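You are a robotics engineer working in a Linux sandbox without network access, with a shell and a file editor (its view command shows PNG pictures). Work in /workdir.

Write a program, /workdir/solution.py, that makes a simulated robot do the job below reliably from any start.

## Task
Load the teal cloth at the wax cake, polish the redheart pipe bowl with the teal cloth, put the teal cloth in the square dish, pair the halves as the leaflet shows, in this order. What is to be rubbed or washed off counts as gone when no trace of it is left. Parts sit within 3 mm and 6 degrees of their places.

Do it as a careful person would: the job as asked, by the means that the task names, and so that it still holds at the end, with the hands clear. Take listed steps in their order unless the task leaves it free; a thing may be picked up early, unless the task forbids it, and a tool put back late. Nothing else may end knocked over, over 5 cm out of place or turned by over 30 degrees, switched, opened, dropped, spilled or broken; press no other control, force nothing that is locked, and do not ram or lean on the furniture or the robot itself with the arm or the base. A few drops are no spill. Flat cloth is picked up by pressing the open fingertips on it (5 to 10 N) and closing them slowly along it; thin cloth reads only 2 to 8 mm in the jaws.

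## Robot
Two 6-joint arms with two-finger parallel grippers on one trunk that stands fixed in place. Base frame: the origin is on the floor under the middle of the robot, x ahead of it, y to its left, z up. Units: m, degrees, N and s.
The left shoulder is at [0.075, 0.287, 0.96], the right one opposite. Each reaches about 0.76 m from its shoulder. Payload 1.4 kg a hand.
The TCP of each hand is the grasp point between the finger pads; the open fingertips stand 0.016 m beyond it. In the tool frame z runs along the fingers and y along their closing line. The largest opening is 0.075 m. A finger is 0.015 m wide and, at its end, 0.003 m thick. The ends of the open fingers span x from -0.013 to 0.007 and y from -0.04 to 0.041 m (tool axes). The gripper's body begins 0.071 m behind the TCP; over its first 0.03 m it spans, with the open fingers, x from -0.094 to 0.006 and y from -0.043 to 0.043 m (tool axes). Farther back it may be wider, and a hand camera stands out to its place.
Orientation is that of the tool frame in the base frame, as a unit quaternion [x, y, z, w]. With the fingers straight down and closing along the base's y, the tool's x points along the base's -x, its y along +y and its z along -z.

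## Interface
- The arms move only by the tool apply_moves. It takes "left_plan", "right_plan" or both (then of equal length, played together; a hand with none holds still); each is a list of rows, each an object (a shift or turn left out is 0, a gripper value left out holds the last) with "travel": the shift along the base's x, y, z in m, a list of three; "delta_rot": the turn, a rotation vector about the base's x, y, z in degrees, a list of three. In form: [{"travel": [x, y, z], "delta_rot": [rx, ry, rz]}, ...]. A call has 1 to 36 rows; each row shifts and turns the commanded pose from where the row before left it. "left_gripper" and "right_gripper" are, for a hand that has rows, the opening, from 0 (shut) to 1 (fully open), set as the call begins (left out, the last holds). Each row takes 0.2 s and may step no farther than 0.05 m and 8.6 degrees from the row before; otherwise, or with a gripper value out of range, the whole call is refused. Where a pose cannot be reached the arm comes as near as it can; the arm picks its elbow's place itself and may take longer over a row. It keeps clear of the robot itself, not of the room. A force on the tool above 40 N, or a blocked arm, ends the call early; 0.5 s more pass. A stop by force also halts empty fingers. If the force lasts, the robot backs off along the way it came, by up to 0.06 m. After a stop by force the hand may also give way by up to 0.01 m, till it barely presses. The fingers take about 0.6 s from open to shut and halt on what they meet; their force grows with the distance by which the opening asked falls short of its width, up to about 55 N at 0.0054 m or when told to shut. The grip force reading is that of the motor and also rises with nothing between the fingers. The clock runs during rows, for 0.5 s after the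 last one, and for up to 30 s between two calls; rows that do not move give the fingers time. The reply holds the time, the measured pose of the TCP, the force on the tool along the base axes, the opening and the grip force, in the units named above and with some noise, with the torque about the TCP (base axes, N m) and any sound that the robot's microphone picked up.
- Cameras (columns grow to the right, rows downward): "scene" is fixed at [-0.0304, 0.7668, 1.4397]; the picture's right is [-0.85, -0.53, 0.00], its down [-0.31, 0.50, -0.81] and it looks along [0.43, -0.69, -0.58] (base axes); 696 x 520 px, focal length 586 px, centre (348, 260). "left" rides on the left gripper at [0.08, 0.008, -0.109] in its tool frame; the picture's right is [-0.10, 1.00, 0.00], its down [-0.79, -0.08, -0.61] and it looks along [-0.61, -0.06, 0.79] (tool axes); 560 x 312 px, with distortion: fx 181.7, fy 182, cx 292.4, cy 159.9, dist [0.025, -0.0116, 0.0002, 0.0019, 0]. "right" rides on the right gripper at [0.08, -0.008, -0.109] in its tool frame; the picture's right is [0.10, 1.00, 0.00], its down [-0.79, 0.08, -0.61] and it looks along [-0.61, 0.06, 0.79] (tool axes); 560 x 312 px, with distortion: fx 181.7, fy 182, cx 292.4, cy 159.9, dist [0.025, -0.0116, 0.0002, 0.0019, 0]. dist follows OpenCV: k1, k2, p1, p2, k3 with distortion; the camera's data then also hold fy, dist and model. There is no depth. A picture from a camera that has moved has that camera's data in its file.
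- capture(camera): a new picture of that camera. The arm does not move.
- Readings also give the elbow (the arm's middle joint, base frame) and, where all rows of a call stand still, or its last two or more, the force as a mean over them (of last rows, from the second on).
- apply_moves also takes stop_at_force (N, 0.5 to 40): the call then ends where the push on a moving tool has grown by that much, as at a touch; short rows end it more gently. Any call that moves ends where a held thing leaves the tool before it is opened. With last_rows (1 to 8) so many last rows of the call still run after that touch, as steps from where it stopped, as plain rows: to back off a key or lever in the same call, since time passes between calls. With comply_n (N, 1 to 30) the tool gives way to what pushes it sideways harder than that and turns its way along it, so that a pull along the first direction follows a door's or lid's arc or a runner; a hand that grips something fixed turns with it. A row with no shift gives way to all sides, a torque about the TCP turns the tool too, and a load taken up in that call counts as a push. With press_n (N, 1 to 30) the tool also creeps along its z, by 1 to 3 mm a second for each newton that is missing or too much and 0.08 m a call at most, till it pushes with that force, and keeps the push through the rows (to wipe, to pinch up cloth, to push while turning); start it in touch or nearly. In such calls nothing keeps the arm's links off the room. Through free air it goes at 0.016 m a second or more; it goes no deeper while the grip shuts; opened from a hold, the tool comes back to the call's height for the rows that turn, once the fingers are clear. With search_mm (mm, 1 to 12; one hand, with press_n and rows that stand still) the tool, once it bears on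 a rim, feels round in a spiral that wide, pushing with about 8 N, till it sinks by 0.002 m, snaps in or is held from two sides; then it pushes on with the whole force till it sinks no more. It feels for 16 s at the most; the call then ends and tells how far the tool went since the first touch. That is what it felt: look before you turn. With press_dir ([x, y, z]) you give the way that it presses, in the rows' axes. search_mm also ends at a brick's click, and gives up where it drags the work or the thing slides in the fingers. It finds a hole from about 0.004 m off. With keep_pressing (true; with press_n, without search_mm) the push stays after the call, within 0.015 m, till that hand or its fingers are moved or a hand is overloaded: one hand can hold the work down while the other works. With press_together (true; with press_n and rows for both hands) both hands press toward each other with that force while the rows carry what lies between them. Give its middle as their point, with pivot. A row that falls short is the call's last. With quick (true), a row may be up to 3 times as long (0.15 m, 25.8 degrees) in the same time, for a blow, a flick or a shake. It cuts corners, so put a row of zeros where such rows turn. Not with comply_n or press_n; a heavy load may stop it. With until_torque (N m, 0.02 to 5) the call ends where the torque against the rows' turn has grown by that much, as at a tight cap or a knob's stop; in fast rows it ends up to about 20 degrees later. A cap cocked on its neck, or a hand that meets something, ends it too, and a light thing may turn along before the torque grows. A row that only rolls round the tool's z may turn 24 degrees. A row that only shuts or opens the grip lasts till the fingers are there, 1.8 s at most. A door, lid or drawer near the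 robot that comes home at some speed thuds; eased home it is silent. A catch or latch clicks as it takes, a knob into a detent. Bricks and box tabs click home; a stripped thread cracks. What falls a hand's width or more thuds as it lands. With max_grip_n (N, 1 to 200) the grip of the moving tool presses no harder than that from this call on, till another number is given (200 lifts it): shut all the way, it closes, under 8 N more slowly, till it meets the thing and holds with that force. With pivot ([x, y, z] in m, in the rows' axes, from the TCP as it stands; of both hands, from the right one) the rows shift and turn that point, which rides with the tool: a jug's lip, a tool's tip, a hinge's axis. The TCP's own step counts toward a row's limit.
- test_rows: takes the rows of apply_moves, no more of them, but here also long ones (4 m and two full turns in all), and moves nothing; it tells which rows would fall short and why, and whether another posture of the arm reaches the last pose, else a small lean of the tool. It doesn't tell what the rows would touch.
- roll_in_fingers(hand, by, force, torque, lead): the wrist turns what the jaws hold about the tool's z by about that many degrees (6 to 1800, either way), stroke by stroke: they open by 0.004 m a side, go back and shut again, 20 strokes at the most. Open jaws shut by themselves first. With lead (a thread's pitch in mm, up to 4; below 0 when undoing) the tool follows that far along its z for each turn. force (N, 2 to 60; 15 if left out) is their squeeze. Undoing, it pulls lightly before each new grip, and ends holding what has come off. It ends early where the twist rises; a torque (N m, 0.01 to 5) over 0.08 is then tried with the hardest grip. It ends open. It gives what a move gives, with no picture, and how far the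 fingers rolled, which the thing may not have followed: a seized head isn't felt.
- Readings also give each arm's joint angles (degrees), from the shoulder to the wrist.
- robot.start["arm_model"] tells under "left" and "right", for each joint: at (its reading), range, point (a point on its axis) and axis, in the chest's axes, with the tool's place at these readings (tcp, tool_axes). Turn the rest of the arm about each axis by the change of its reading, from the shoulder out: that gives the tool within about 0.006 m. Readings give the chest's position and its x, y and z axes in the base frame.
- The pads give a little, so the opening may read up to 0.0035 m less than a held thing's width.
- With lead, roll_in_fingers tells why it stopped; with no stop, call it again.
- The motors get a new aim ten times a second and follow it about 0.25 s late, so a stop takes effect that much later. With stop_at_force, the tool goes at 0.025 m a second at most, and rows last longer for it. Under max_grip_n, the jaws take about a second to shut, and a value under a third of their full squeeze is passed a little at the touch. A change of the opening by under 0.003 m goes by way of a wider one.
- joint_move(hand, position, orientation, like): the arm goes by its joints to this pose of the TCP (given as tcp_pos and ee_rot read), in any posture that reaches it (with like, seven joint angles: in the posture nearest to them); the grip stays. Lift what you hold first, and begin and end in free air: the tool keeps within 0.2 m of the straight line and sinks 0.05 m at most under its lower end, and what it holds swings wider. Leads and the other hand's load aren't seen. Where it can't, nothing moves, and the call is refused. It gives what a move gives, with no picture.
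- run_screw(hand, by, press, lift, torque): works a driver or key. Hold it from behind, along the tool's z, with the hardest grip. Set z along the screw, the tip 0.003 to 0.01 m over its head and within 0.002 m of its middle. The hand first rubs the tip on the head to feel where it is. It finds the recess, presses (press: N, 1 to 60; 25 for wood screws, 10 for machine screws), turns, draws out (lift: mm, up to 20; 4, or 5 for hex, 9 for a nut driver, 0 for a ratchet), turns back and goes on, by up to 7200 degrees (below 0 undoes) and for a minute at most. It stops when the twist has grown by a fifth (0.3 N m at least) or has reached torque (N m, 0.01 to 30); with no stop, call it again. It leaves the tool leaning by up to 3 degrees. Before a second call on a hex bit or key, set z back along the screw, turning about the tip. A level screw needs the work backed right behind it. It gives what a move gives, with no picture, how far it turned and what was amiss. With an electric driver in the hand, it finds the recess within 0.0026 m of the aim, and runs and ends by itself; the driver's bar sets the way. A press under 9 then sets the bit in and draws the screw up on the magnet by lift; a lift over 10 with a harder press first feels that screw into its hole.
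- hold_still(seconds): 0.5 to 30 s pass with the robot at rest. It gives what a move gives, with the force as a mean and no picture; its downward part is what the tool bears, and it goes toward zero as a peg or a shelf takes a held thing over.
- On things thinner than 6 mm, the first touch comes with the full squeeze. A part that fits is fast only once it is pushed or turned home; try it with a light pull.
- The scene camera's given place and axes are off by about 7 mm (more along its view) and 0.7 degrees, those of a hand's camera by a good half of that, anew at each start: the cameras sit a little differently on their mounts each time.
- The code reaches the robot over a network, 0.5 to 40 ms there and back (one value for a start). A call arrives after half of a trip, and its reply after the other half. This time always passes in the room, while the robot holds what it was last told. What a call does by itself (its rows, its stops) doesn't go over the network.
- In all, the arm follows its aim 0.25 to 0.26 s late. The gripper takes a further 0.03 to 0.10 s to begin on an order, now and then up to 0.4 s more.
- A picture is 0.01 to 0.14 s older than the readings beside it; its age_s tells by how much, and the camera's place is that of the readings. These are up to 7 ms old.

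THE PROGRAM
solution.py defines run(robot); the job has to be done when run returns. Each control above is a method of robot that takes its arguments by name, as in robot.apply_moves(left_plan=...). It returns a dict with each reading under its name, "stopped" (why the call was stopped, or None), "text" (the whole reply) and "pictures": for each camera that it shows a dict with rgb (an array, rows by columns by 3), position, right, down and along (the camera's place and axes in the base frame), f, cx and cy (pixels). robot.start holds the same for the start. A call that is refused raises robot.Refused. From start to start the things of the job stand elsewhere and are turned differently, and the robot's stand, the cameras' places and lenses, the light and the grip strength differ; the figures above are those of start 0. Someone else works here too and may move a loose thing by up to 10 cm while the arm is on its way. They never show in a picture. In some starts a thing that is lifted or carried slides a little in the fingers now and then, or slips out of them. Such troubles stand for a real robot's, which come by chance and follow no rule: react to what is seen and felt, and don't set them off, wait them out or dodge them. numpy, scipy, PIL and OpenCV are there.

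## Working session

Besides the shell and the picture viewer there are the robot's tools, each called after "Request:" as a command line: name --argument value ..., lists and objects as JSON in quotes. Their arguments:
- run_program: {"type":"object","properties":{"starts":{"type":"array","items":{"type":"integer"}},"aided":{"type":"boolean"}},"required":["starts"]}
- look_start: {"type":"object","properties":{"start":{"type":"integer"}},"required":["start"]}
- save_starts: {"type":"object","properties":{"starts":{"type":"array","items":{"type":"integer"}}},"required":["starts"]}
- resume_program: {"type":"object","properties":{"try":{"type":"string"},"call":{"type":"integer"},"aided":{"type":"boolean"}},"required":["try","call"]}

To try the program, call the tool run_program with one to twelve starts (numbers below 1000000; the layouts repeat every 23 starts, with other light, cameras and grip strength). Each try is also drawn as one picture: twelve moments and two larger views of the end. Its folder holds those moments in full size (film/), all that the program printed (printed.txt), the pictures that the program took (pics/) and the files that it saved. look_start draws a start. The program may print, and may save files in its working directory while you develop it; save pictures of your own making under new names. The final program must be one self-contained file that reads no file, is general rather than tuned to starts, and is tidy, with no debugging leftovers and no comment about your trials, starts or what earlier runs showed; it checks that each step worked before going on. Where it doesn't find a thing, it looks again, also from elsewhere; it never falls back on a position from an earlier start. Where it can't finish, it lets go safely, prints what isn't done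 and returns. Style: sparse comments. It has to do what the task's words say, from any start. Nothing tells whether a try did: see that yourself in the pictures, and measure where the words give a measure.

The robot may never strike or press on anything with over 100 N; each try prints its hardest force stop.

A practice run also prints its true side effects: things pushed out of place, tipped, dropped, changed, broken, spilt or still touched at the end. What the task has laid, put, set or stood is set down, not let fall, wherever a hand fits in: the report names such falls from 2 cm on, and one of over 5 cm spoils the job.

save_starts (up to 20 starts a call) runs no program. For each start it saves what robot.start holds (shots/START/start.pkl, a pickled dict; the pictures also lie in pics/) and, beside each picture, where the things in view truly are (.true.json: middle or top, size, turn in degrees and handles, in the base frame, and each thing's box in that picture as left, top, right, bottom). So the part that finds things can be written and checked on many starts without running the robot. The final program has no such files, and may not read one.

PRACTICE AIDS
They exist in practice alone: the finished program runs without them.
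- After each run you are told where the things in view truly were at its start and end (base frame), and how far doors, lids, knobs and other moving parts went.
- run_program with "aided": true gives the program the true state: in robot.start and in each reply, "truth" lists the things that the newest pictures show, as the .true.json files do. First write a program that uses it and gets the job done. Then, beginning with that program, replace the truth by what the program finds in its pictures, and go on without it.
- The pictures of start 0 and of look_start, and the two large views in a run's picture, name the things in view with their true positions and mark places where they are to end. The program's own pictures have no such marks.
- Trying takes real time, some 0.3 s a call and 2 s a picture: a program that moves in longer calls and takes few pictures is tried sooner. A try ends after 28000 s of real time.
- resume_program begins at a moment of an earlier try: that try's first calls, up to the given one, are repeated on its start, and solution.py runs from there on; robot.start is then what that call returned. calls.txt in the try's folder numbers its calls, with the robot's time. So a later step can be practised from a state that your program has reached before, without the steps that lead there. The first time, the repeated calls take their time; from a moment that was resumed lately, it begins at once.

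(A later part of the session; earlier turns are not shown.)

```bash
cd /workdir && cat src/c_view.py src/d_arms.py
```

```text
from b_shapes import *


class View:
    """One picture with its camera model. T is the camera's pose in the base frame."""

    def __init__(self, picture):
        self.rgb = np.ascontiguousarray(picture['rgb'], np.float32)
        u, _, vt = np.linalg.svd(np.column_stack([picture['right'], picture['down'], picture['along']]))
        self.T = pose(u @ vt, picture['position'])
        self.f = np.array([picture['f'], picture.get('fy', picture['f'])])
        self.c = np.array([picture['cx'], picture['cy']]) - 0.5
        self.dist = np.asarray(picture.get('dist', np.zeros(5)), float)
        self.size = np.array(self.rgb.shape[1::-1])
        self.hidden = np.zeros(self.rgb.shape[:2], bool)

    def pixels(self, P):
        """Pixels of points given in the camera's frame."""
        k1, k2, p1, p2, _ = self.dist
        depth = np.maximum(P[..., 2], 1e-3)
        x, y = np.clip(P[..., 0] / depth, -2.2, 2.2), np.clip(P[..., 1] / depth, -2.2, 2.2)
        r2 = np.minimum(x * x + y * y, 3.6)
        k = 1 + k1 * r2 + k2 * r2 * r2
        return np.stack([x * k + 2 * p1 * x * y + p2 * (r2 + 2 * x * x),
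                         y * k + p1 * (r2 + 2 * y * y) + 2 * p2 * x * y], -1) * self.f + self.c

    def project(self, P):
        return self.pixels(apply(inv(self.T), P))

    def rays(self, uv):
        uv = np.asarray(uv, float)
        P = np.concatenate([(uv - self.c) / self.f, np.ones(uv.shape[:-1] + (1,))], -1)
        for _ in range(5):
            P[..., :2] += (uv - self.pixels(P)) / self.f
        return P

    def on_level(self, uv, z):
        d = self.rays(uv) @ self.T[:3, :3].T
        return self.T[:3, 3] + d * (z - self.T[2, 3]) / np.minimum(d[..., 2:], -1e-3)

    def shows(self, uv, border=3, unhidden=True):
        inside = ((uv > border) & (uv < self.size - 1 - border)).all(-1)
        u, v = np.moveaxis(np.clip(np.rint(uv), 0, self.size - 1).astype(int), -1, 0)
        return inside & ~(self.hidden[v, u] & unhidden)

    def sample(self, image, uv):
        flat = uv.reshape(len(uv), -1, 2).astype(np.float32)
        out = cv2.remap(image, flat, None, cv2.INTER_CUBIC, borderMode=cv2.BORDER_REPLICATE)
        return out.reshape(uv.shape[:-1] + image.shape[2:])

    def depth(self, P):
        return (P - self.T[:3, 3]) @ self.T[:3, 2]

    def cover(self, pieces, grow=0):
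        """The pixels that convex pieces, given by their corners, cover."""
        mask = np.zeros(self.hidden.shape, np.uint8)
        for P in pieces:
            if self.depth(P).max() > 0.02:
                hull = cv2.convexHull(np.rint(self.project(P) * 16).astype(np.int32))
                cv2.fillConvexPoly(mask, hull, 1, cv2.LINE_8, 4)
        return cv2.dilate(mask, cv2.getStructuringElement(cv2.MORPH_ELLIPSE, (2 * grow + 1,) * 2)) > 0

    def read_colours(self):
        """How much each pixel looks like each material, judged against the table's own colour."""
        log = np.log(cv2.GaussianBlur(self.rgb, (0, 0), 0.6) + 6)
        tint = np.dstack([log[..., 0] - log[..., 1], log[..., 2] - log[..., 1], log.mean(2)])
        uv = np.stack(np.meshgrid(np.arange(2, self.size[0], 5), np.arange(2, self.size[1], 5)), -1).reshape(-1, 2)
        x, y, _ = self.on_level(uv, TABLE).T
        samples = tint[uv[:, 1], uv[:, 0]]
        plain = self.shows(uv) & (norm(samples[:, :2]) < 0.3) & (samples[:, 2] > 4.1)
        near = plain & (x > 0.22) & (x < 0.7) & (y > -0.35) & (y < 0.5)
        samples = samples[near if near.sum() > 200 else plain if plain.any() else slice(None)]
        blueness = samples[:, 1] - samples[:, 0]
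        self.tint = tint - np.median(samples[blueness >= np.median(blueness)], 0).astype(np.float32)
        a, b, light = np.moveaxis(self.tint, -1, 0)
        hue, vivid = np.degrees(np.arctan2(b, a)), np.hypot(a, b)

        def hued(middle, width, least):
            return ramp(np.abs(wrap(hue - middle)), width + 8, width) * ramp(vivid, 0.55 * least, least)

        self.maps = {
            'table': ramp(vivid, 0.13, 0.07) * ramp(light, -1.1, -0.8),
            'wood': hued(-64, 14, 0.4),
            'pale': ramp(vivid, 0.36, 0.26) * ramp(0.55 * a - 0.83 * b, 0.05, 0.11) * ramp(light, -0.85, -0.6),
            'dark': ramp(light, -0.75, -1.15) * ramp(vivid, 0.45, 0.3),
            'purple': hued(34, 22, 0.33),
            'red': hued(-18, 16, 0.36),
            'teal': hued(180, 30, 0.4)}


class Body:
    """A shape at a pose, with the covariance of that pose and how well the last fit bore it out."""

    def __init__(self, shape, T, cov=None, material=None):
        self.shape, self.T, self.material = shape, T, material
        self.cov = spread(0.01, 0.01) if cov is None else cov
        self.seen, self.support, self.merit, self.trust = 0, 0., 0., 0.

    def moved(self, T=None, cov=None):
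        return Body(self.shape, self.T if T is None else T, self.cov if cov is None else cov, self.material)

    @property
    def middle(self):
        return apply(self.T, self.shape.middle)

    def pieces(self):
        return [apply(self.T, s.points) for s in self.shape.solids + self.shape.lumps]


def edge_points(view, body, blockers=()):
    """Visible points along a body's edges, with their pixels, their normals and the edge of each."""
    shape, T = body.shape, inv(view.T) @ body.T
    eye = inv(T)[:3, 3]
    A, B, n1, n2 = np.moveaxis(shape.edges, 1, 0)
    front1, front2 = ((eye - A) * n1).sum(1) > 0, ((eye - A) * n2).sum(1) > 0
    length = norm(view.pixels(apply(T, A)) - view.pixels(apply(T, B)))
    trim = np.where(shape.is_mark & (length < 9), 0, 1.5)
    count = np.where(front1 | front2, np.clip(np.rint((length - 2 * trim) / 2), 1, 60), 0).astype(int)
    edge = np.repeat(np.arange(len(A)), count)
    s = (np.arange(len(edge)) - np.repeat(np.cumsum(count) - count, count) + 0.5) / count[edge]
    s = 0.5 + (s - 0.5) * np.maximum(1 - 2 * trim / np.maximum(length, 1e-3), 0)[edge]
    X = A[edge] + s[:, None] * (B - A)[edge]
    P = apply(T, X)
    uv = view.pixels(P)
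    along = view.pixels(apply(T, X + 1e-3 * (B - A)[edge])) - uv
    along /= norm(along)[:, None] + 1e-12
    keep = view.shows(uv) & (P[:, 2] > 0.02)
    for solid in shape.lumps:
        keep &= ~solid.hides(eye, X)
    for solid in shape.solids if len(shape.solids) > 1 else ():
        keep &= ~solid.hides(eye, X, -2e-4)
    for other in blockers:
        if other is not body:
            back = inv(other.T) @ body.T
            for solid in other.shape.solids + other.shape.lumps:
                keep &= ~solid.hides(apply(back, eye), apply(back, X), -2e-4)
    rim = (front1 != front2)[edge]
    X, uv, along, edge, rim = X[keep], uv[keep], along[keep], edge[keep], rim[keep]
    i, j = cKDTree(uv).query_pairs(2.4, output_type='ndarray').T
    clash = (edge[i] != edge[j]) & (np.abs((along[i] * along[j]).sum(1)) > 0.93)
    keep = ~np.isin(np.arange(len(uv)), np.r_[i[clash], j[clash]]) | rim | (trim == 0)[edge]
    return X[keep], uv[keep], np.column_stack([-along[:, 1], along[:, 0]])[keep], edge[keep]


def find_steps(view, uv, normal, edge, reach):
    """Offset along each normal to the colour step nearby, and that step's strength."""
    t = np.arange(-np.ceil(reach) - 3, np.ceil(reach) + 3.01, 0.5)
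    along = np.column_stack([normal[:, 1], -normal[:, 0]])
    grid = uv[:, None, None] + t[:, None, None] * normal[:, None, None] + np.array([-0.6, 0.6])[:, None] * along[:, None, None]
    profile = view.sample(view.rgb, grid).mean(2)
    index = np.arange(len(uv))
    for step in (-1, 1):
        mate = np.clip(index + step, 0, len(uv) - 1)
        profile = 0.7 * profile + 0.3 * profile[np.where(edge[mate] == edge, mate, index)]
    g = norm(ndimage.gaussian_filter1d(profile, 1.3, axis=1, order=1, mode='nearest')) * 2
    contrast = g * 10 / np.sqrt(profile.mean(2).clip(0) + 15)
    peak = np.zeros(g.shape, bool)
    peak[:, 1:-1] = (g[:, 1:-1] >= g[:, :-2]) & (g[:, 1:-1] > g[:, 2:])
    score = np.where(peak & (np.abs(t) <= reach), contrast / (contrast + 12) * np.exp(-0.5 * (t / reach) ** 2), 0)
    k = np.clip(score.argmax(1), 1, len(t) - 2)
    a, b, c = g[index, k - 1], g[index, k], g[index, k + 1]
    offset = t[k] + 0.25 * np.clip((c - a) / np.maximum(2 * b - a - c, 1e-6), -1, 1)
    return offset, np.where(score.max(1) > 0, contrast[index, k], 0)


def match(view, body, blockers, reach):
    X, uv, normal, edge = edge_points(view, body, blockers)
    if len(X) < 3:
        return X[:0], uv[:0], normal[:0], edge[:0], np.zeros(0)
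    offset, strength = find_steps(view, uv, normal, edge, reach)
    return X, uv + offset[:, None] * normal, normal, edge, strength ** 2 / (strength ** 2 + 36)


def pulls(view, body, X, target, normal):
    """Pixel misses along the normals, and how they change as the points move."""
    P = apply(body.T, X)
    uv = view.project(P + 1e-5 * np.eye(4, 3, -1)[:, None])
    return P, ((target - uv[0]) * normal).sum(1), ((uv[1:] - uv[0]) * normal).sum(2).T * 1e5


def lever(P, g, T):
    return np.hstack([g, np.radians(np.cross(P - T[:3, 3], g))])


def fit(view, bodies, sway=None, blockers=(), reaches=(4, 2.5, 2), expected=()):
    """Moves the bodies, and the camera within its covariance sway, until their edges lie on the picture's."""
    camera = Body(None, view.T, sway)
    movers = [camera] + list(bodies)
    first = list(expected) + [m.T for m in movers[len(expected):]]
    prior = block_diag(*[inv(m.cov) for m in movers])
    for reach in reaches:
        found = [match(view, b, blockers, reach) for b in bodies]
        for scale in (reach * 0.7, reach * 0.5, reach * 0.4):
            H = prior.copy()
            drive = prior @ np.concatenate([between(m.T, T) for m, T in zip(movers, first)])
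            for k, (body, (X, target, normal, edge, trust)) in enumerate(zip(bodies, found), 1):
                body.seen, body.support = len(X), 0.
                if len(X):
                    P, miss, g = pulls(view, body, X, target, normal)
                    w = trust / (1 + (miss / scale) ** 2) ** 2
                    body.support = (trust / (1 + (miss / 0.9) ** 4)).mean()
                    w /= 0.4 ** 2 + np.bincount(edge, w)[edge] * 0.15 ** 2
                    J = np.hstack([-lever(P, g, view.T), lever(P, g, body.T)])
                    at = np.r_[0:6, 6 * k:6 * k + 6]
                    H[np.ix_(at, at)] += J.T @ (J * w[:, None])
                    drive[at] += J.T @ (w * miss)
            cov = inv(H)
            for m, d in zip(movers, (cov @ drive).reshape(-1, 6)):
                m.T = nudged(m.T, d)
            view.T = camera.T
    for k, m in enumerate(movers):
        m.cov = cov[6 * k:6 * k + 6, 6 * k:6 * k + 6]
    return camera.cov


def home_in(view, probes, cov, seed=0):
    """Moves the camera, within its covariance, until points with weights lie on the images given with them."""
    rng = np.random.default_rng(seed)
    images = [np.where(view.hidden, 0.4, image).astype(np.float32) for image, _, _ in probes]
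    P, weight = np.vstack([p[1] for p in probes]), np.concatenate([p[2] for p in probes])
    layer = np.concatenate([np.full(len(p[1]), k) for k, p in enumerate(probes)])
    mean, scatter, stiffness = np.zeros(6), cov, inv(cov)
    for step, blur in enumerate((4, 3, 2.5, 2, 1.5, 1.5, 1, 1, 1, 1)):
        stack = np.pad([cv2.GaussianBlur(i, (0, 0), blur) for i in images], ((0, 0), (1, 1), (1, 1)), constant_values=0.4)
        d = rng.multivariate_normal(mean, scatter, 1500 if step < 2 else 400)
        uv = np.clip(np.rint(view.pixels(apply(inv(nudged(view.T, d)), P))) + 1, 0, view.size + 1).astype(int)
        score = stack[layer, uv[..., 1], uv[..., 0]] @ weight / np.abs(weight).sum() - 0.0015 * (d @ stiffness * d).sum(1)
        best = d[np.argsort(-score)[:35]]
        mean, scatter = best.mean(0), 1.3 * np.cov(best.T) + 0.15 * scatter
    view.T = nudged(view.T, mean)
from c_view import *

# Degrees by which a joint's command leads its link on the way down and up, and half the play between motor and link.
LAG = np.array([[-0.68, -1.2, -1.35, -1.4, -1.05, -1.1], [0.63, 1., 1.1, 1.15, 1.05, 1.1]])
PLAY = np.array([0.21, 0.06, 0.05, 0.04, 0.12, 0.12])
STIFFNESS = np.radians([80., 80., 80., 10., 10., 10.])
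OPEN, CRUISE = 0.075, 0.072
# With the elbow straighter than this, the arm steers badly and its force reading soars.
BENT = 44


class Trouble(Exception):
    """A step did not go as planned."""


class Calibration:
    """Kalman filter for where the hands truly are, in a frame that is pinned to the rack.

    Its state: the robot's x, y and heading, then for each arm six joint offsets and a twist that holds only locally.
    """
    LOCAL = spread(1.3, 0.35)

    def __init__(self):
        arm = block_diag(np.diag([1., 1.2, 1.5, 2.5, 2.5, 3.]) ** 2, self.LOCAL)
        self.x, self.P = np.zeros(27), block_diag(np.diag([0.012, 0.012, 0.7]) ** 2, arm, arm)
        self.last = {1: np.zeros(6), -1: np.zeros(6)}

    @staticmethod
    def block(side):
        return (slice(3, 9), slice(9, 15)) if side > 0 else (slice(15, 21), slice(21, 27))

    @staticmethod
    def base(x):
        return pose(rz(x[..., 2]), x[..., :3] * (1, 1, 0))

    @staticmethod
    def sag(q):
        return np.sin(np.radians(q)) * (0, 0.5, 0, 0, 0, 0)

    def tool(self, side, q, x=None):
        x = self.x if x is None else x
        offsets, local = self.block(side)
        return nudged(self.base(x) @ fk(side, q + self.sag(q) + x[..., offsets]), x[..., local])

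    def joints(self, side, T):
        offsets, local = self.block(side)
        q = ik(side, inv(self.base(self.x)) @ nudged(T, -self.x[local])) - self.x[offsets]
        return q - self.sag(q)

    def advance(self, side, q):
        local = self.block(side)[1]
        keep = np.ones(27)
        keep[local] = kept = 0.85 * np.exp(-norm(q - self.last[side]) / 40)
        self.x, self.P = self.x * keep, self.P * np.outer(keep, keep)
        self.P[local, local] += (1 - kept ** 2) * self.LOCAL
        self.last[side] = q

    def shake(self, side):
        """After a touch the links may lie anywhere in their play."""
        local = self.block(side)[1]
        self.P[local, local] += self.LOCAL

    def expect(self, side, q, mount):
        """The camera's pose, its covariance and how it depends on the state."""
        T = self.tool(side, q) @ mount
        J = between(T, self.tool(side, q, self.x + 1e-4 * np.eye(27)) @ mount).T * 1e4
        return T, J @ self.P @ J.T + spread(0.02, 0.005), J

    def learn(self, side, q, mount, T, cov):
        _, S, J = self.expect(side, q, mount)
        K = self.P @ J.T @ inv(S)
        for _ in range(3):
            self.x = self.x + K @ between(self.tool(side, q) @ mount, T)
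        self.P = self.P - K @ (S - cov) @ K.T


class Arm:
    """Rows shift the commanded pose, so that is tracked here, along with the friction and play of the joints."""

    def __init__(self, robot, name, calibration, arms):
        self.robot, self.name, self.side, self.calibration, self.arms = robot, name, SIDE[name], calibration, arms
        self.q = None
        self.read(robot.start)
        self.command, self.learnt = fk(self.side, self.q), np.zeros((2, 6))
        self.mount = inv(self.command) @ View(robot.start['pictures'][name]).T
        self.held, self.steadying, self.astray = None, False, False

    def read(self, reply):
        self.gap = reply[self.name + '_finger_gap']
        self.force = np.array(reply[self.name + '_contact_force'])
        j, s = reply[self.name + '_joint angles'], self.side
        q = np.array([-s * j[0], j[1], j[3], j[4], s * (j[5] - 90), s * j[6]])
        # The pose is read more finely than the joints are.
        T = pose(Rotation.from_quat(reply[self.name + '_ee_rot']).as_matrix(), reply[self.name + '_tcp_pos'])
        weight = np.array([5e3, 5e3, 5e3, 14, 14, 14])
        J = np.vstack([between(fk(s, q), fk(s, q + 0.01 * np.eye(6))).T * 100 * weight[:, None], np.eye(6) * 25])
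        motor = q + np.linalg.lstsq(J, np.r_[between(fk(s, q), T) * weight, np.zeros(6)], rcond=None)[0]
        self.q = motor if self.q is None else np.clip(self.q, motor - PLAY, motor + PLAY)

    @property
    def T(self):
        return self.calibration.tool(self.side, self.q)

    def joints(self, T):
        return self.calibration.joints(self.side, T)

    def lag(self, q):
        """The shoulder's friction grows with its load."""
        return LAG + self.learnt + np.outer((-1.3, 1.2), np.eye(6)[1]) * np.sin(np.radians(q[1]))

    def last_turn(self, commands):
        """Where each link last turns round on its way through these commands."""
        link, turned, way = self.q, self.q, np.zeros(6)
        for command in commands:
            step = np.clip(link, *(command - self.lag(link)[::-1])) - link
            turned = np.where(step * way < 0, link, turned)
            link, way = link + step, np.where(step != 0, step, way)
        return turned

    def call(self, control, **arguments):
        try:
            reply = getattr(self.robot, control)(**arguments)
        except self.robot.Refused as refusal:
            raise Trouble(f'a move of the {self.name} arm was refused: {refusal}')
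        for arm in self.arms:
            arm.read(reply)
            if reply['stopped']:
                arm.command, arm.astray = fk(arm.side, arm.q), True
        if reply['stopped']:
            raise Trouble(f'the {self.name} arm was stopped: {reply["stopped"]}')
        return reply

    def send(self, joints=(), rest=0, opening=None, **options):
        """Commands these joint angles, one a row."""
        joints = np.clip(np.reshape(joints, (-1, 6)), Q_LOW - 4, Q_HIGH + 4)
        poses, rows = [self.command] + list(fk(self.side, joints)), []
        for A, B in zip(poses, poses[1:]):
            step = between(A, B)
            n = int(max(1, np.ceil(norm(step[:3]) / 0.049), np.ceil(norm(step[3:]) / 8.5)))
            rows += [{'travel': (step[:3] / n).tolist(), 'delta_rot': (step[3:] / n).tolist()}] * n
        rows += [{}] * rest
        if opening is not None:
            options[self.name + '_gripper'] = float(np.clip(opening / OPEN, 0, 1))
        turned = self.last_turn(joints)
        for i in range(0, len(rows), 36):
            self.q = turned
            reply = self.call('apply_moves', **{self.name + '_plan': rows[i:i + 36]}, **options)
            if 'out of reach' in reply['text'] or 'short' in reply['text']:
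                self.jump(self.q)
                raise Trouble(f'the {self.name} arm fell short of its path')
        self.command = poses[-1]

    def jump(self, q):
        """A move by joints, which sets the commanded pose outright."""
        T = fk(self.side, q)
        self.astray = False
        self.call('joint_move', hand=self.name, position=T[:3, 3].tolist(), orientation=Rotation.from_matrix(T[:3, :3]).as_quat().tolist())
        self.command = T

    def follow(self, path, touching=False, **options):
        """Leads each joint by its friction, so that the links follow the path. For a touch, idle joints are eased."""
        path = np.reshape(path, (-1, 6))
        if not np.isfinite(path).all():
            raise Trouble(f'the {self.name} arm cannot reach that far')
        q, turned, command = self.q, self.q, self.eased() if touching else ik(self.side, self.command)
        way, commands = np.zeros(6, int), []
        for goal in path:
            moves = np.abs(goal - q) > 0.05
            turned = np.where(moves & (np.sign(goal - q) != way), q, turned)
            way = np.where(moves, np.sign(goal - q), way).astype(int)
            lag = self.lag(goal)[(way > 0) * 1, range(6)]
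            if not commands and len(path) > 1:
                commands.append(np.where(moves, q + lag - 0.25 * way, command))
            command, q = np.where(moves, goal + lag, command), np.where(moves, goal, q)
            commands.append(command)
        self.send(commands, **options)
        if touching:
            self.calibration.shake(self.side)
        elif self.q[2] > BENT and np.abs(np.clip(self.q, *(command - self.lag(self.q)[::-1])) - self.q).max() > 1.8:
            self.astray = True
        for j in np.flatnonzero((np.abs(q - turned) > 0.8) & (not touching)):
            self.learnt[int(way[j] > 0), j] += 0.2 * np.clip(q[j] - self.q[j], -1, 1)
        self.learnt = np.clip(self.learnt, -0.9, 0.9)

    def line(self, goal, step, start=None):
        """Joint angles along a straight line, easing off at the end."""
        start = self.T if start is None else start
        way = between(start, goal)
        n = int(max(1, np.ceil(norm(way[:3]) / step), np.ceil(norm(way[3:]) / 7)))
        s = np.arange(1, n + 1) / n
        if norm(way[:3]) > 0.006 * n:
            s = np.r_[s[:-1], 1 - 0.4 / n, 1 - 0.12 / n, 1]
        return self.joints(blend(start, goal, s))

    def go(self, goal, step=0.03, **options):
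        self.follow(self.line(self.within_reach(goal), step), rest=1, **options)

    def lowest(self, T):
        """Height over the table of the lowest point of the hand and its load."""
        balls = hand_balls(self.gap, self.side)
        low = (apply(T, balls[:, :3])[..., 2] - balls[:, 3]).min(-1)
        if self.held:
            low = np.minimum(low, apply(T @ self.held.T, self.held.shape.points)[..., 2].min(-1))
        return low - TABLE

    def within_reach(self, T, aloft=False):
        """The pose, or the nearest one that leans the hand farther out. With a load or aloft, the elbow is kept bent."""
        point = self.held.T[:3, 3] if self.held else TIP
        outward = rz(np.degrees(np.arctan2(T[1, 3] - 0.3 * self.side, T[0, 3] - 0.06)))[:, 1]
        axis = T[:3, 1] * np.sign(T[:3, 1] @ outward) if abs(T[:3, 1] @ outward) > 0.5 else outward
        leans = np.arange(0, 20, 0.25)
        leaned = nudged(T @ shift(*point), np.outer(leans, np.r_[0, 0, 0, -axis])) @ shift(*-point)
        q = self.joints(leaned)
        worth = np.minimum(q[:, 2], BENT if aloft or self.held else 0) - 4.5 * np.maximum(leans - 5, 0)
        return leaned[np.where(joint_room(q) >= 0, worth, -np.inf).argmax()]

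    def rise(self, height, step=0.02):
        if self.lowest(self.T) < height - 0.008:
            self.go(self.within_reach(shift(z=height - self.lowest(self.T)) @ self.T, True), step)

    def travel(self, goal, height=CRUISE, **options):
        """Up, across by the joints with the hand kept above the things, and down to the goal."""
        self.rise(height)
        if self.astray:
            trace('RESYNC', self.name)  # dev
            self.jump(self.q)
        goal = self.within_reach(goal, True)
        above = self.within_reach(shift(z=max(0, height - self.lowest(goal))) @ goal, True)
        way = self.joints(above) - self.q
        if not np.isfinite(way).all():
            raise Trouble(f'the {self.name} arm cannot reach that far')
        n = int(np.ceil(np.abs(way * (1.3, 1, 0.8, 0.7, 0.7, 0.6)).max() / (4.5 if self.held else 7)))
        s = np.r_[0.4 / n, np.arange(1, n) / n, 1 - 0.45 / n, 1 - 0.12 / n, 1]
        path = self.q + s[:, None] * way
        T = self.calibration.tool(self.side, path)
        lift = np.clip(height - self.lowest(T), 0, 0.4 * np.minimum(s, 1 - s))
        raised = self.joints(pose(p=np.outer(lift, UP)) @ T)
        swung = path + np.outer(np.degrees(lift / 0.5), (0, -1, 0, 1, 0, 0))
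        path = np.where(((joint_room(raised) > -2) & (raised[:, 2] > BENT - 1))[:, None], raised, swung)
        if above[2, 3] > goal[2, 3] + 0.002:
            path = np.vstack([path, self.line(goal, 0.012, above)])
        self.follow(path, **options)

    def eased(self):
        """The command that takes the push off the joints without moving them."""
        return self.q + self.lag(self.q).mean(0)

    def relax(self, **options):
        self.send(self.eased(), **options)

    def grip(self, opening, force=200):
        self.send(rest=6 if opening == 0 else 3, opening=opening, max_grip_n=force)

    def lean(self, q, force, point):
        """The joint angles to aim at so that a point of the tool pushes with a force."""
        P = apply(fk(self.side, q + 0.01 * np.eye(7, 6, -1)), [point])[:, 0]
        return q + (P[1:] - P[0]) @ force / np.radians(0.01) / STIFFNESS

    def miss(self, goal, point, q=None):
        here = self.calibration.tool(self.side, self.q if q is None else q)
        return between(here @ shift(*point), goal @ shift(*point))

    def correction(self, goal, point, within, free):
        """Joint angles that bring a point of the tool nearest to where the goal has it."""
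        q = self.q.copy()
        for _ in range(2):
            miss = self.miss(goal, point, q)
            J = ((miss - self.miss(goal, point, q + 0.01 * np.eye(6))) * 100 / within).T[:, free]
            q[free] += np.linalg.solve(J.T @ J + 0.03 * np.eye(len(free)), J.T @ (miss / within))
        return q

    def settle(self, goal, point, mm, deg, tries=4):
        """Small steps onto the goal, which tells how many it took. Joints that move in big jerks are the last resort."""
        goal, within = self.within_reach(goal), np.sqrt(np.diag(spread(mm, deg)))
        for step in range(tries):
            if np.abs(self.miss(goal, point) / within).max() < 1:
                return step
            for free in ([4, 5], [1, 4, 5], [0, 4, 5], [0, 1, 4, 5], [0, 1, 3, 4, 5], [0, 1, 2, 3, 4, 5]):
                q = self.correction(goal, point, within, free)
                if np.abs(self.miss(goal, point, q) / within).max() < 0.8:
                    break
            self.follow(q, rest=1)
        return tries
```

```bash
cd /workdir && cat src/e_world.py
```

```text
from d_arms import *

FLAT = spread((1, 1, 0.02), (0.02, 0.02, 0.8))
PARTS = [f'{wood} {kind}' for kind in ('bowl', 'stem') for wood in WOODS]


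def describe(name):
    words = name.split()
    return SHAPES[words[-1]], WOODS.get(words[0], 'wood')


def likeness(view, body, blockers=()):
    """Shares of the body's outline that are in view, that have its colour, and of its surroundings that do not."""
    if view.depth(body.middle) < 0.04:
        return 0., 0., 0.
    pieces, others = body.pieces(), [b for b in blockers if b is not body]
    uv = view.project(np.vstack(pieces))
    if any(b.shape is SHAPES['rack'] and off_rack(b, body) == 0 for b in others):
        pieces = [np.maximum(P, (-9, -9, TABLE + RACK_TOP)) for P in pieces]
    nearer = [p for b in others if b.shape is not SHAPES['rack'] and b.middle[2] > body.middle[2] - 0.012
              and view.depth(b.middle) < view.depth(body.middle) for p in b.pieces()]
    alike = [p for b in others if b.material == body.material for p in b.pieces()]
    shown = ~view.hidden & ~view.cover(nearer, 1)
    whole = cv2.erode(view.cover(pieces[:1]).astype(np.uint8), np.ones((2, 2))) > 0
    inside, around = whole & shown, view.cover(pieces, 4) & ~view.cover(pieces + alike, 1) & shown
    if inside.sum() < 12:
        return 0., 0., 0.
    image = view.maps[body.material]
    return (inside.sum() / whole.sum() * view.shows(uv, -1, False).mean(), image[inside].mean(),
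            1 - image[around].sum() / (around.sum() + 10))


def off_rack(rack, body):
    return norm(np.maximum(np.abs(apply(inv(rack.T), body.middle)[:2] + (0.005, 0)) - (0.042, 0.165), 0))


def merit(view, body, blockers=(), expected=False):
    """From 0 to 1, how surely the picture shows the body as fitted. Where it was expected, good edges are enough."""
    shown, fill, apart = likeness(view, body, blockers)
    colour = max(ramp(fill, 0.25, 0.8) * ramp(apart, 0.2, 0.85), expected * 0.85 * ramp(body.support, 0.5, 0.72))
    return body.support * colour * ramp(shown, 0.15, 0.6) * (body.seen > 12)


def vantage(view, body):
    """How fit a view is to judge a thing: near enough, and not too flat."""
    sight = view.T[:3, 3] - body.middle
    return ramp(norm(sight), 0.68, 0.3) * ramp(sight[2] / norm(sight), 0.1, 0.36) * (view.depth(body.middle) > 0.04)


def snugness(view, part, rack):
    """How well a held part fits by its cross edges, which alone move when it slides in the fingers."""
    X, target, normal, _, trust = match(view, part, (), 1.8)
    across = np.abs(normal[:, 1]) > 0.7
    if across.sum() < 5:
        return 0.
    _, fill, apart = likeness(view, part, [rack])
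    miss = pulls(view, part, X, target, normal)[1]
    return (trust / (1 + (miss / 1.1) ** 4))[across].mean() * (1 + ramp(fill, 0.4, 0.85)) * (1 + ramp(apart, 0.5, 0.9)) / 4


def slide(view, body, image, reach):
    """Shifts a body over the table to where its outline covers most of its colour, and gives that score."""
    uv = view.project(apply(body.T, body.shape.points))
    low = np.floor(uv.min(0)).astype(int) - 3
    size = np.ceil(uv.max(0)).astype(int) + 4 - low
    if size.max() > 220:
        return -1.
    inside = np.zeros(size[::-1], np.uint8)
    cv2.fillConvexPoly(inside, cv2.convexHull(np.rint((uv - low) * 16).astype(np.int32)), 255, cv2.LINE_AA, 4)
    inside = cv2.erode(inside, np.ones((2, 2)), anchor=(0, 0)).astype(np.float32) / 255
    template = 1.5 * inside - 0.5 * cv2.dilate(inside, np.ones((5, 5)))
    patch = cv2.warpAffine(image, np.float32([[1, 0, reach - low[0]], [0, 1, reach - low[1]]]), tuple((size + 2 * reach).tolist()))
    _, score, _, at = cv2.minMaxLoc(cv2.matchTemplate(patch, template, cv2.TM_CCORR))
    middle = body.middle
    body.T = shift(*(view.on_level(view.project(middle) + np.array(at) - reach, middle[2]) - middle)) @ body.T
    return score


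def locate(view, name, seed, blockers, rest=np.eye(4)):
    """The best fit of a thing that lies on the table near a pixel, turned any way."""
    shape, material = describe(name)
    taken = view.hidden | view.cover([p for b in blockers for p in b.pieces()])
    image = np.where(taken, -0.05, view.maps[material] - 0.45).astype(np.float32)
    middle = apply(rest, shape.middle)
    at = view.on_level(seed, TABLE + middle[2])
    reach = int(np.clip(0.014 * view.f[0] / max(view.depth(at), 0.05), 4, 22))
    bodies = [Body(shape, on_table(*at[:2], yaw) @ shift(*-middle[:2]) @ rest, 36 * FLAT, material) for yaw in range(0, 360, 10)]
    scores = np.array([slide(view, b, image, reach) for b in bodies])
    peaks = np.flatnonzero((scores >= np.roll(scores, 1)) & (scores >= np.roll(scores, -1)) & (scores > 0.6 * scores.max()))
    peaks = peaks[np.argsort(-scores[peaks])[:3]]
    best = None
    for k in sorted(set(peaks) | set((peaks[:2] + 18) % 36)):
        body = bodies[k]
        slide(view, body, image, 3)
        fit(view, [body], None, blockers, (3, 2, 1.6))
        body.merit = merit(view, body, blockers) * (ramp(likeness(view, body, blockers)[2], 0.6, 0.85) if name == 'wax' else 1)
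        if best is None or body.merit > best.merit:
            best = body
    return best


def find_rack(view, sway):
    """The rack is a long strip of wood with a rail along its far side."""
    shape, first = SHAPES['rack'], view.T
    image = np.pad(cv2.GaussianBlur(np.where(view.hidden, 0.4, view.maps['wood']).astype(np.float32), (0, 0), 2), 1)
    weight = np.repeat([1., -1.], [len(shape.probes), len(shape.around)])
    grid = np.stack(np.meshgrid(np.arange(0.4, 0.78, 0.012), np.arange(-0.35, 0.42, 0.012), np.arange(-24, 25, 4)), -1).reshape(-1, 3)
    scores = []
    for some in np.array_split(grid, 20):
        uv = view.project(apply(on_table(*some.T), np.vstack([shape.probes, shape.around])))
        u, v = np.moveaxis(np.clip(np.rint(uv) + 1, 0, view.size + 1).astype(int), -1, 0)
        scores.append(image[v, u] @ weight)
    fits = []
    for place in grid[np.argsort(-np.concatenate(scores))[:8]]:
        view.T, rack = first, Body(shape, on_table(*place), 900 * FLAT, 'wood')
        fit(view, [rack], sway, (), (6, 4, 3, 2, 1.6))
        rack.merit = rack.support * ramp(rack.seen, 60, 200) * ramp(likeness(view, rack)[1], 0.2, 0.55)
        fits.append(rack)
    view.T = first
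    return max(fits, key=lambda b: b.merit)


class Things(dict):
    def __missing__(self, name):
        raise Trouble(f'the {name} is lost from sight')


class World:
    """What is known about the things on the table, kept up to date from the hand cameras."""
    CELLS = np.stack(np.meshgrid(np.arange(0.15, 0.9, 0.01), np.arange(-0.6, 0.75, 0.01), TABLE), -1).reshape(-1, 3)

    def __init__(self, robot):
        self.robot, self.calibration, self.arms = robot, Calibration(), []
        self.arms += [Arm(robot, name, self.calibration, self.arms) for name in SIDE]
        self.left, self.right = self.arms
        self.rack = Body(SHAPES['rack'], on_table(0.6, 0.05), material='wood')
        self.things, self.last_seen, self.mishaps, self.fallen = Things(), {}, [], set()
        self.bare, self.covered = np.zeros((2, len(self.CELLS)))

    def other(self, arm):
        return self.right if arm is self.left else self.left

    def bodies(self):
        return [self.rack] + list(self.things.values())

    def picture(self, arm):
        return View(self.robot.capture(camera=arm.name)['pictures'][arm.name])

    def find_mount(self, arm):
        """Finds the camera's place on the hand from the outline of the open fingers."""
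        view = self.picture(arm)
        edges = hand_outline(arm.gap, arm.side)
        on = np.vstack([edges[:, 0] + s * (edges[:, 1] - edges[:, 0]) for s in (0.1, 0.3, 0.5, 0.7, 0.9)])
        out = np.tile(edges[:, 2], (5, 1)) * 0.0015
        dark = ramp(np.log(view.rgb.max(2) + 6), 4.7, 4.1)
        hand = Body(Shape([], [[a, b, (1, 0, 0), (1, 0, 0)] for a, b, _ in edges]), np.eye(4))
        for seed in range(4):
            view.T = arm.mount
            home_in(view, [(dark, np.vstack([on - out, on + out]), np.repeat([1., -1.], len(on)))], spread(4.5, 0.2), seed)
            fit(view, [hand], spread(5, 0.25), (), (4, 3, 2, 2), [arm.mount])
            if hand.support > 0.8:
                arm.mount = view.T
                return True
        return False

    def hide_arm(self, view, arm):
        links = np.array(chain(arm.side, arm.q)[1])
        balls = [(*(a + s * (b - a)), 0.05) for a, b in zip(links, links[1:]) for s in np.linspace(0, 1, 7)]
        hand = hand_balls(arm.gap, arm.side)
        balls = np.vstack([balls, np.column_stack([apply(arm.T, hand[:, :3]), hand[:, 3] + 0.006])])
        corners = np.vstack([ring(1.1, 8), ring(1.1, 8)[:, [0, 2, 1]], ring(1.1, 8)[:, [2, 0, 1]]])
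        view.hidden |= view.cover([b[:3] + b[3] * corners for b in balls if view.depth(b[:3]) > b[3] + 0.02])

    def overview(self, picture):
        """The rack as the scene camera shows it past the arms."""
        view = View(picture)
        for arm in self.arms:
            self.hide_arm(view, arm)
        view.read_colours()
        return find_rack(view, spread(7, 0.6))

    def look(self, arm, focus=()):
        """Takes a picture, and corrects the hand's pose and the things by it. Those in focus may have moved."""
        view = self.picture(arm)
        self.calibration.advance(arm.side, arm.q)
        expected, sway, _ = self.calibration.expect(arm.side, arm.q, arm.mount)
        view.T = expected
        view.hidden = view.cover([apply(arm.T, piece) for piece in hand_pieces(arm.gap)], 2)
        self.hide_arm(view, self.other(arm))
        view.read_colours()
        view.hidden |= cv2.dilate((view.maps['teal'] > 0.6).astype(np.uint8), np.ones((3, 3))) > 0
        if arm.held and arm.held.shape.solids:
            if arm.held.name in focus:
                self.check_held(view, arm)
            view.hidden |= view.cover(arm.held.moved(arm.T @ arm.held.T).pieces(), 3)
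        view.fresh = set()
        doubt = np.sqrt(np.trace(sway[:3, :3])) / 0.2 * view.f[0] + np.radians(np.sqrt(np.trace(sway[3:, 3:]))) * view.f[0]
        best = (0., expected, {}, None)
        for attempt in range(8 if doubt > 14 else 3):
            view.T = expected
            if doubt > 7 or attempt:
                self.align(view, sway * 1.5 + spread(2, 0.5), attempt)
            best = max(best, self.fit_all(view, expected, sway, focus), key=lambda fitted: fitted[0] + 0.03 * (fitted is best))
            if best[0] > 0.78 or attempt and best[0] > 0.7:
                break
        view.score, view.T, fits, cov = best
        if view.score > (0.65 if doubt > 10 else 0.4):
            self.calibration.learn(arm.side, arm.q, arm.mount, view.T, cov)
        else:
            view.T, fits = expected, {}
        view.rack = fits.pop('rack', None) is not None
        view.sure = doubt < 14 or view.rack
        if view.sure:
            self.review(view, fits, focus)
        snap(self, view, arm)  # dev
        return view

    def in_view(self, view, body):
        P = apply(body.T, body.shape.probes)
        return (view.shows(view.project(P)) & (view.depth(P) > 0.04)).mean()

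    def align(self, view, cov, seed):
        shape = self.rack.shape
        probes = [(view.maps['wood'], apply(self.rack.T, np.vstack([shape.probes, shape.around])),
                   np.repeat([1., -1.], [len(shape.probes), len(shape.around)]))]
        probes += [(view.maps[b.material], apply(b.T, b.shape.probes), np.full(len(b.shape.probes), 0.5))
                   for b in self.things.values() if b.shape.solids and self.in_view(view, b) > 0.5]
        home_in(view, probes, cov, seed)

    def fit_all(self, view, expected, sway, focus):
        """Fits the camera and the things in view, and again without those that disagree."""
        start, known = view.T, dict(self.things, rack=self.rack)
        weights = {n: len(edge_points(view, b, known.values())[0]) for n, b in known.items()
                   if b.shape.solids and self.in_view(view, b) > (0.1 if n == 'rack' else 0.25)}
        weights = {n: w * (1 if n == 'rack' else known[n].trust) for n, w in weights.items() if w > (60 if n == 'rack' else 20)}
        names = list(weights)
        for _ in range(3):
            view.T = start
            fits = {n: self.rack.moved() if n == 'rack' else self.things[n].moved(cov=self.looseness(n, n in focus)) for n in names}
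            blockers = [b for n, b in [('rack', self.rack), *self.things.items()] if n not in fits] + list(fits.values())
            cov = fit(view, list(fits.values()), sway, blockers, (4, 2.5, 1.8), [expected])
            for n, b in fits.items():
                b.merit = b.support * (b.seen > 60) if n == 'rack' else merit(view, b, blockers, True)
            agree = [n for n, b in fits.items() if b.merit > (0.6 if n == 'rack' else 0.45)]
            if agree == names:
                break
            names = agree
        surprise = between(expected, view.T) @ inv(sway) @ between(expected, view.T)
        score = sum(weights[n] * fits[n].support for n in names) / (sum(weights.values()) + 1e-6) * ramp(surprise, 150, 50)
        return score, view.T, {n: fits[n] for n in names}, cov

    def looseness(self, name, doubted):
        body = self.things[name]
        if off_rack(self.rack, body) == 0:
            return spread(1.5, 2) if doubted else spread(0.3, 0.5)
        return body.cov + FLAT * (16 if doubted else 1.5)

    def review(self, view, fits, focus):
        """Keeps what fitted, and searches the picture for things that are unknown or have gone from their place."""
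        for name, body in list(self.things.items()):
            if name in fits:
                fits[name].trust = max(body.trust, fits[name].merit * vantage(view, body))
                self.things[name] = fits[name]
                view.fresh.add(name)
            elif body.shape.solids and vantage(view, body) > 0.5:
                shown, fill, _ = likeness(view, body, self.bodies())
                if shown > 0.6:
                    body.trust *= 0.3 if fill < 0.4 else 0.8
        held = [a.held.name for a in self.arms if a.held]
        doubted = {n for n in focus if n not in fits or fits[n].merit < 0.75}
        doubted |= {n for n in ['wax'] + PARTS if n not in self.things or self.things[n].trust < 0.65}
        for material in WOODS.values():
            kinds = [n for n in ['wax'] + PARTS if describe(n)[1] == material and n not in held and n not in self.fallen]
            if doubted & set(kinds):
                self.search(view, material, kinds, doubted)
        if 'cloth' not in held:
            self.find_cloth(view)
        if 'dish' in doubted or 'dish' not in self.things or self.things['dish'].trust < 0.65:
            self.find_dish(view)
        self.note_bare(view)
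        self.last_seen.update({name: self.things[name].middle for name in view.fresh & set(self.things)})

    def blobs(self, view, material, sure):
        """Patches of a material on the table that no known thing explains, each with its size against a bowl's."""
        free = ~view.hidden & ~view.cover([p for b in sure for p in b.pieces()], 2)
        mask = cv2.morphologyEx(((view.maps[material] > 0.5) & free).astype(np.uint8), cv2.MORPH_OPEN, np.ones((3, 3)))
        count, labels, stats, centres = cv2.connectedComponentsWithStats(mask)
        for k in range(1, count):
            at = view.on_level(centres[k], TABLE + 0.012)
            usual = Body(SHAPES['bowl'], on_table(*at[:2], 45))
            if stats[k, 4] > 25 and 0.17 < at[0] < 0.88 and -0.58 < at[1] < 0.62 and vantage(view, usual) > 0.2:
                blob = (labels == k).astype(np.uint8)
                around = (cv2.dilate(blob, np.ones((11, 11))) > cv2.dilate(blob, np.ones((5, 5)))) & free
                if around.sum() > 10 and view.maps['table'][around].mean() > 0.4:
                    yield centres[k], stats[k, 4] / max(view.cover(usual.pieces()).sum(), 1)

    def search(self, view, material, kinds, doubted):
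        sure = [self.rack] + [b for n, b in self.things.items() if n not in doubted and b.trust > 0.5]
        for seed, size in self.blobs(view, material, sure):
            found = {n: locate(view, n, seed, sure) for n in kinds if (1.2 < size < 5 if n == 'wax' else 0.2 < size < 1.9)}
            found = {n: b for n, b in found.items() if b and b.merit > 0.5 and off_rack(self.rack, b) > 0.005}
            if not found:
                continue
            name = max(found, key=lambda n: found[n].merit + 0.05 * (n in doubted))
            body = found[name]
            body.trust = body.merit * vantage(view, body)
            rivals = {n: b for n, b in self.things.items() if n == name or b.shape.solids and norm((b.middle - body.middle)[:2]) < 0.024}
            if all(body.merit > b.merit + 0.03 if n in view.fresh else body.trust > b.trust for n, b in rivals.items()):
                for n in rivals:
                    del self.things[n]
                self.things[name] = body
                view.fresh = view.fresh - set(rivals) | {name}

    def strays(self, view, name):
        """Where the picture shows wood of a fallen part's kind that nothing else explains, the likeliest place first."""
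        sure = [self.rack] + [b for n, b in self.things.items() if n != name and b.trust > 0.3]
        seeds = [seed for seed, size in self.blobs(view, describe(name)[1], sure) if 0.2 < size < 1.9]
        return sorted((view.on_level(seed, TABLE + 0.014) for seed in seeds), key=lambda at: norm(at - self.last_seen[name]))

    def recognise(self, name, at, views):
        """A fallen part may lie on any side; each is tried against all the pictures."""
        others, kind = [self.rack] + [b for n, b in self.things.items() if n != name], name.split()[1]
        bodies = [locate(view, name, view.project(at), others, rest) for view in views for rest in RESTS[kind]]
        for body in bodies:
            body.cov = 9 * FLAT + spread(0.3, 1.5)
            for view in views:
                body.cov = body.cov + 0.3 * FLAT
                fit(view, [body], None, others, (3, 2, 1.6))
            fits = [body.moved(cov=0.5 * FLAT) for view in views]
            for view, b in zip(views, fits):
                fit(view, [b], None, others, (2, 1.6))
            body.trust = body.merit = np.average([merit(v, b, others) for v, b in zip(views, fits)], None, [likeness(v, body, others)[0] + 0.01 for v in views])
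        best = max(bodies, key=lambda b: b.merit + 0.02 * upright(b.T))
        trace('recognise', name, np.array([max(b.merit for b in bodies[k::len(RESTS[kind])]) for k in range(len(RESTS[kind]))]) * 100, best.middle * 1e3, yaw_of(best.T), true(name))  # dev
        if best.merit > 0.55:
            best.T, best.cov = settled(kind, best.T), FLAT
            self.things[name], self.last_seen[name] = best, best.middle
            if upright(best.T):
                self.fallen.remove(name)

    def from_above(self, view, image, height, step=0.002):
        """The picture laid flat on a level, and the place of each of its cells."""
        P = np.stack(np.meshgrid(np.arange(0.13, 0.72, step), np.arange(-0.56, 0.45, step), TABLE + height), -1)[:, :, 0]
        uv = view.project(P)
        shown = view.shows(uv) & (view.depth(P) > 0.04) & (norm(P - view.T[:3, 3]) < 0.5)
        return view.sample(image, uv), shown, P

    def find_cloth(self, view):
        known = self.things.get('cloth')
        if known:
            uv = view.project(apply(known.T, known.shape.probes))
            bare = view.shows(uv) & (view.depth(known.middle) > 0.05) & (view.sample(view.maps['table'], uv) > 0.5)
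            known.trust *= 0.3 if bare.mean() > 0.6 else 1
        teal, shown, P = self.from_above(view, view.maps['teal'], 0.004)
        count, labels, stats, _ = cv2.connectedComponentsWithStats((teal > 0.5).astype(np.uint8))
        if count > 1 and 300 < stats[1:, 4].max() < 4000:
            blob = labels == 1 + stats[1:, 4].argmax()
            (x, y), size, angle = cv2.minAreaRect(P[blob][:, :2].astype(np.float32))
            edge = ndimage.binary_dilation(blob, iterations=9) & ~ndimage.binary_dilation(blob, iterations=5)
            cloth = Body(SHAPES['cloth'], on_table(x, y, angle + 90 * (size[0] > size[1])), material='teal')
            cloth.patch, cloth.trust = P[blob], shown[edge].mean() * ramp(norm(cloth.middle - view.T[:3, 3]), 0.7, 0.35)
            if known is None or cloth.trust > min(0.8, known.trust):
                self.things['cloth'] = cloth
                view.fresh.add('cloth')

    def find_dish(self, view):
        """The dish is a bright rim of known size: all four sides must stand out from the table."""
        known = self.things.get('dish')
        if known and self.in_view(view, known) > 0.3:
            dish = known.moved(cov=16 * FLAT)
            fit(view, [dish], None, (), (4, 3, 2))
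            if dish.support > 0.7 and dish.seen > 30 and known.trust > 0.6:
                dish.trust, self.things['dish'] = known.trust, dish
                view.fresh.add('dish')
                return
            known.trust *= 0.4 if dish.support < 0.35 and dish.seen > 40 else 1
        light, shown, P = self.from_above(view, np.ascontiguousarray(view.tint[..., 2]), 0.016)
        plain, _, _ = self.from_above(view, ramp(norm(view.tint[..., :2]), 0.2, 0.12), 0.016)
        teal, _, _ = self.from_above(view, view.maps['teal'], 0.016)
        plain = cv2.blur(np.maximum(plain * shown, cv2.dilate(teal, np.ones((5, 5)))), (35, 35))
        step = [cv2.GaussianBlur(cv2.Sobel(light, cv2.CV_32F, 1 - k, k) / 8, (0, 0), 1.) * shown for k in (0, 1)]
        best, place = 0., None
        for yaw in range(0, 180, 5):
            R, sides = rz(yaw)[:2, :2], []
            for out, half, span in (((1, 0), 31, 19), ((-1, 0), 31, 19), ((0, 1), 26, 24), ((0, -1), 26, 24)):
                n = R @ out
                kernel = np.zeros((81, 81), np.float32)
                ends = [tuple(np.rint(40 + n * half + s * span * np.array([-n[1], n[0]])).astype(int).tolist()) for s in (1, -1)]
                cv2.line(kernel, *ends, 1.)
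                fall = np.clip(-(step[0] * np.float32(n[0]) + step[1] * np.float32(n[1])), -0.06, 0.06)
                sides.append(cv2.dilate(cv2.filter2D(fall, -1, kernel / kernel.sum()), np.ones((3, 3))))
            score = (np.min(sides, 0) + np.mean(sides, 0)) / 0.12 * ramp(plain, 0.6, 0.85)
            if score.max() > best:
                best, place = score.max(), on_table(*P.reshape(-1, 3)[score.argmax(), :2], yaw)
        if best > 0.35:
            dish = Body(SHAPES['dish'], place, 16 * FLAT)
            fit(view, [dish], None, (), (3, 2))
            dish.merit = dish.trust = dish.support * ramp(best, 0.2, 0.6)
            if dish.trust > 0.4 and (known is None or dish.trust > min(known.trust, 0.6)):
                self.things['dish'] = dish
                view.fresh.add('dish')

    def note_bare(self, view):
        """Counts, for each patch of the table, the pictures that show it bare and those that show something unknown."""
        uv = view.project(self.CELLS)
        u, v = np.clip(np.rint(uv), 0, view.size - 1).astype(int).T
        known = view.cover([p for b in self.bodies() for p in b.pieces()], 3)
        shown = view.shows(uv) & ~known[v, u] & (view.depth(self.CELLS) > 0.04) & (norm(self.CELLS - view.T[:3, 3]) < 0.55)
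        table = view.maps['table'][v, u] > 0.3
        self.bare += shown & table
        self.covered += shown & ~table

    def check_held(self, view, arm):
        """Keeps the part's pose in the fingers unless the picture clearly shows that it has slid."""
        held, R = arm.held, block_diag(arm.T[:3, :3], arm.T[:3, :3])

        def refit(T, mm, deg, reaches):
            part = held.moved(T, R @ spread((mm, 0.3, mm), (0.5, deg, 0.5)) @ R.T)
            fit(view, [part], None, (), reaches)
            part.merit = snugness(view, part, self.rack)
            return part

        part = refit(arm.T @ held.T, 0.4, 0.4, (2, 1.6))
        if part.merit < 0.6:
            slid = [refit(shift(z=-drop / 1000) @ arm.T @ pose(ry(pitch)) @ held.T, 1.5, 2, (3, 2))
                    for drop in (-3, 0, 3, 6, 9, 13, 18) for pitch in (0, -10, 10, -22, 22)]
            other = max(slid, key=lambda b: b.merit - 8 * norm(b.middle - part.middle) - 0.005 * norm(between(b.T, part.T)[3:]))
            if other.merit > 1.5 * part.merit + 0.07:
                trace('SLID', between(held.T, inv(arm.T) @ other.T), part.merit, other.merit)  # dev
                held.T = inv(arm.T) @ other.T

    def home(self, name):
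        wood, kind = name.split()
        return self.rack.T @ POCKETS[wood] @ (SEAT if kind == 'stem' else np.eye(4))

    def examine(self, view, name):
        """Fits a part that should be in the rack, lying flat on its seat or askew. Tells whether it is in its place."""
        home, others = self.home(name), [self.rack] + [b for n, b in self.things.items() if n != name]
        R = block_diag(home[:3, :3], home[:3, :3])

        def refit(x, y, z, pitch, cov, doubt):
            part = Body(describe(name)[0], home @ pose(ry(pitch), np.array([x, y, z]) / 1000), R @ cov @ R.T, describe(name)[1])
            fit(view, [part], None, others, (3, 2, 1.6))
            part.merit = merit(view, part, others, True)
            return part.merit - doubt, part

        if 'stem' in name:
            flat, shifts = spread((2, 1.5, 0.25), (0.3, 0.3, 2.5)), ((-5, 0), (-10, 0), (0, 4), (0, -4))
            askew = [(x, y, z, pitch) for y in (-3, 0, 3) for x, z, pitch in ((3, 6, -8), (8, 7, -14), (14, 9, -15))]
        else:
            flat, shifts = spread((0.7, 0.7, 0.3), (0.4, 0.4, 1.2)), ()
            askew = [(x, y, z, pitch) for y in (-3, 0, 3) for x, z, pitch in ((-4, 3, 6), (-10, 3.5, 7), (0, 5, 0))]
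        fits = [refit(0, 0, 0, 0, flat, 0)]
        if fits[0][0] < 0.8:
            fits += [refit(x, y, 0, 0, flat, 0.06) for x, y in shifts] + [refit(*a, spread(2, 4), 0.12) for a in askew]
        part = max(fits, key=lambda f: f[0])[1]
        off = between(np.eye(4), inv(home) @ part.T)
        trace('examine', name, off, part.merit, fits[0][0], true(name))  # dev
        if part.merit < 0.5:
            return False
        part.trust, self.things[name] = max(part.merit, 0.7), part
        return norm(np.r_[min(off[0], off[0] / 3), 1.25 * off[1], off[2]]) < 0.0026 and norm(off[3:]) < 5
```

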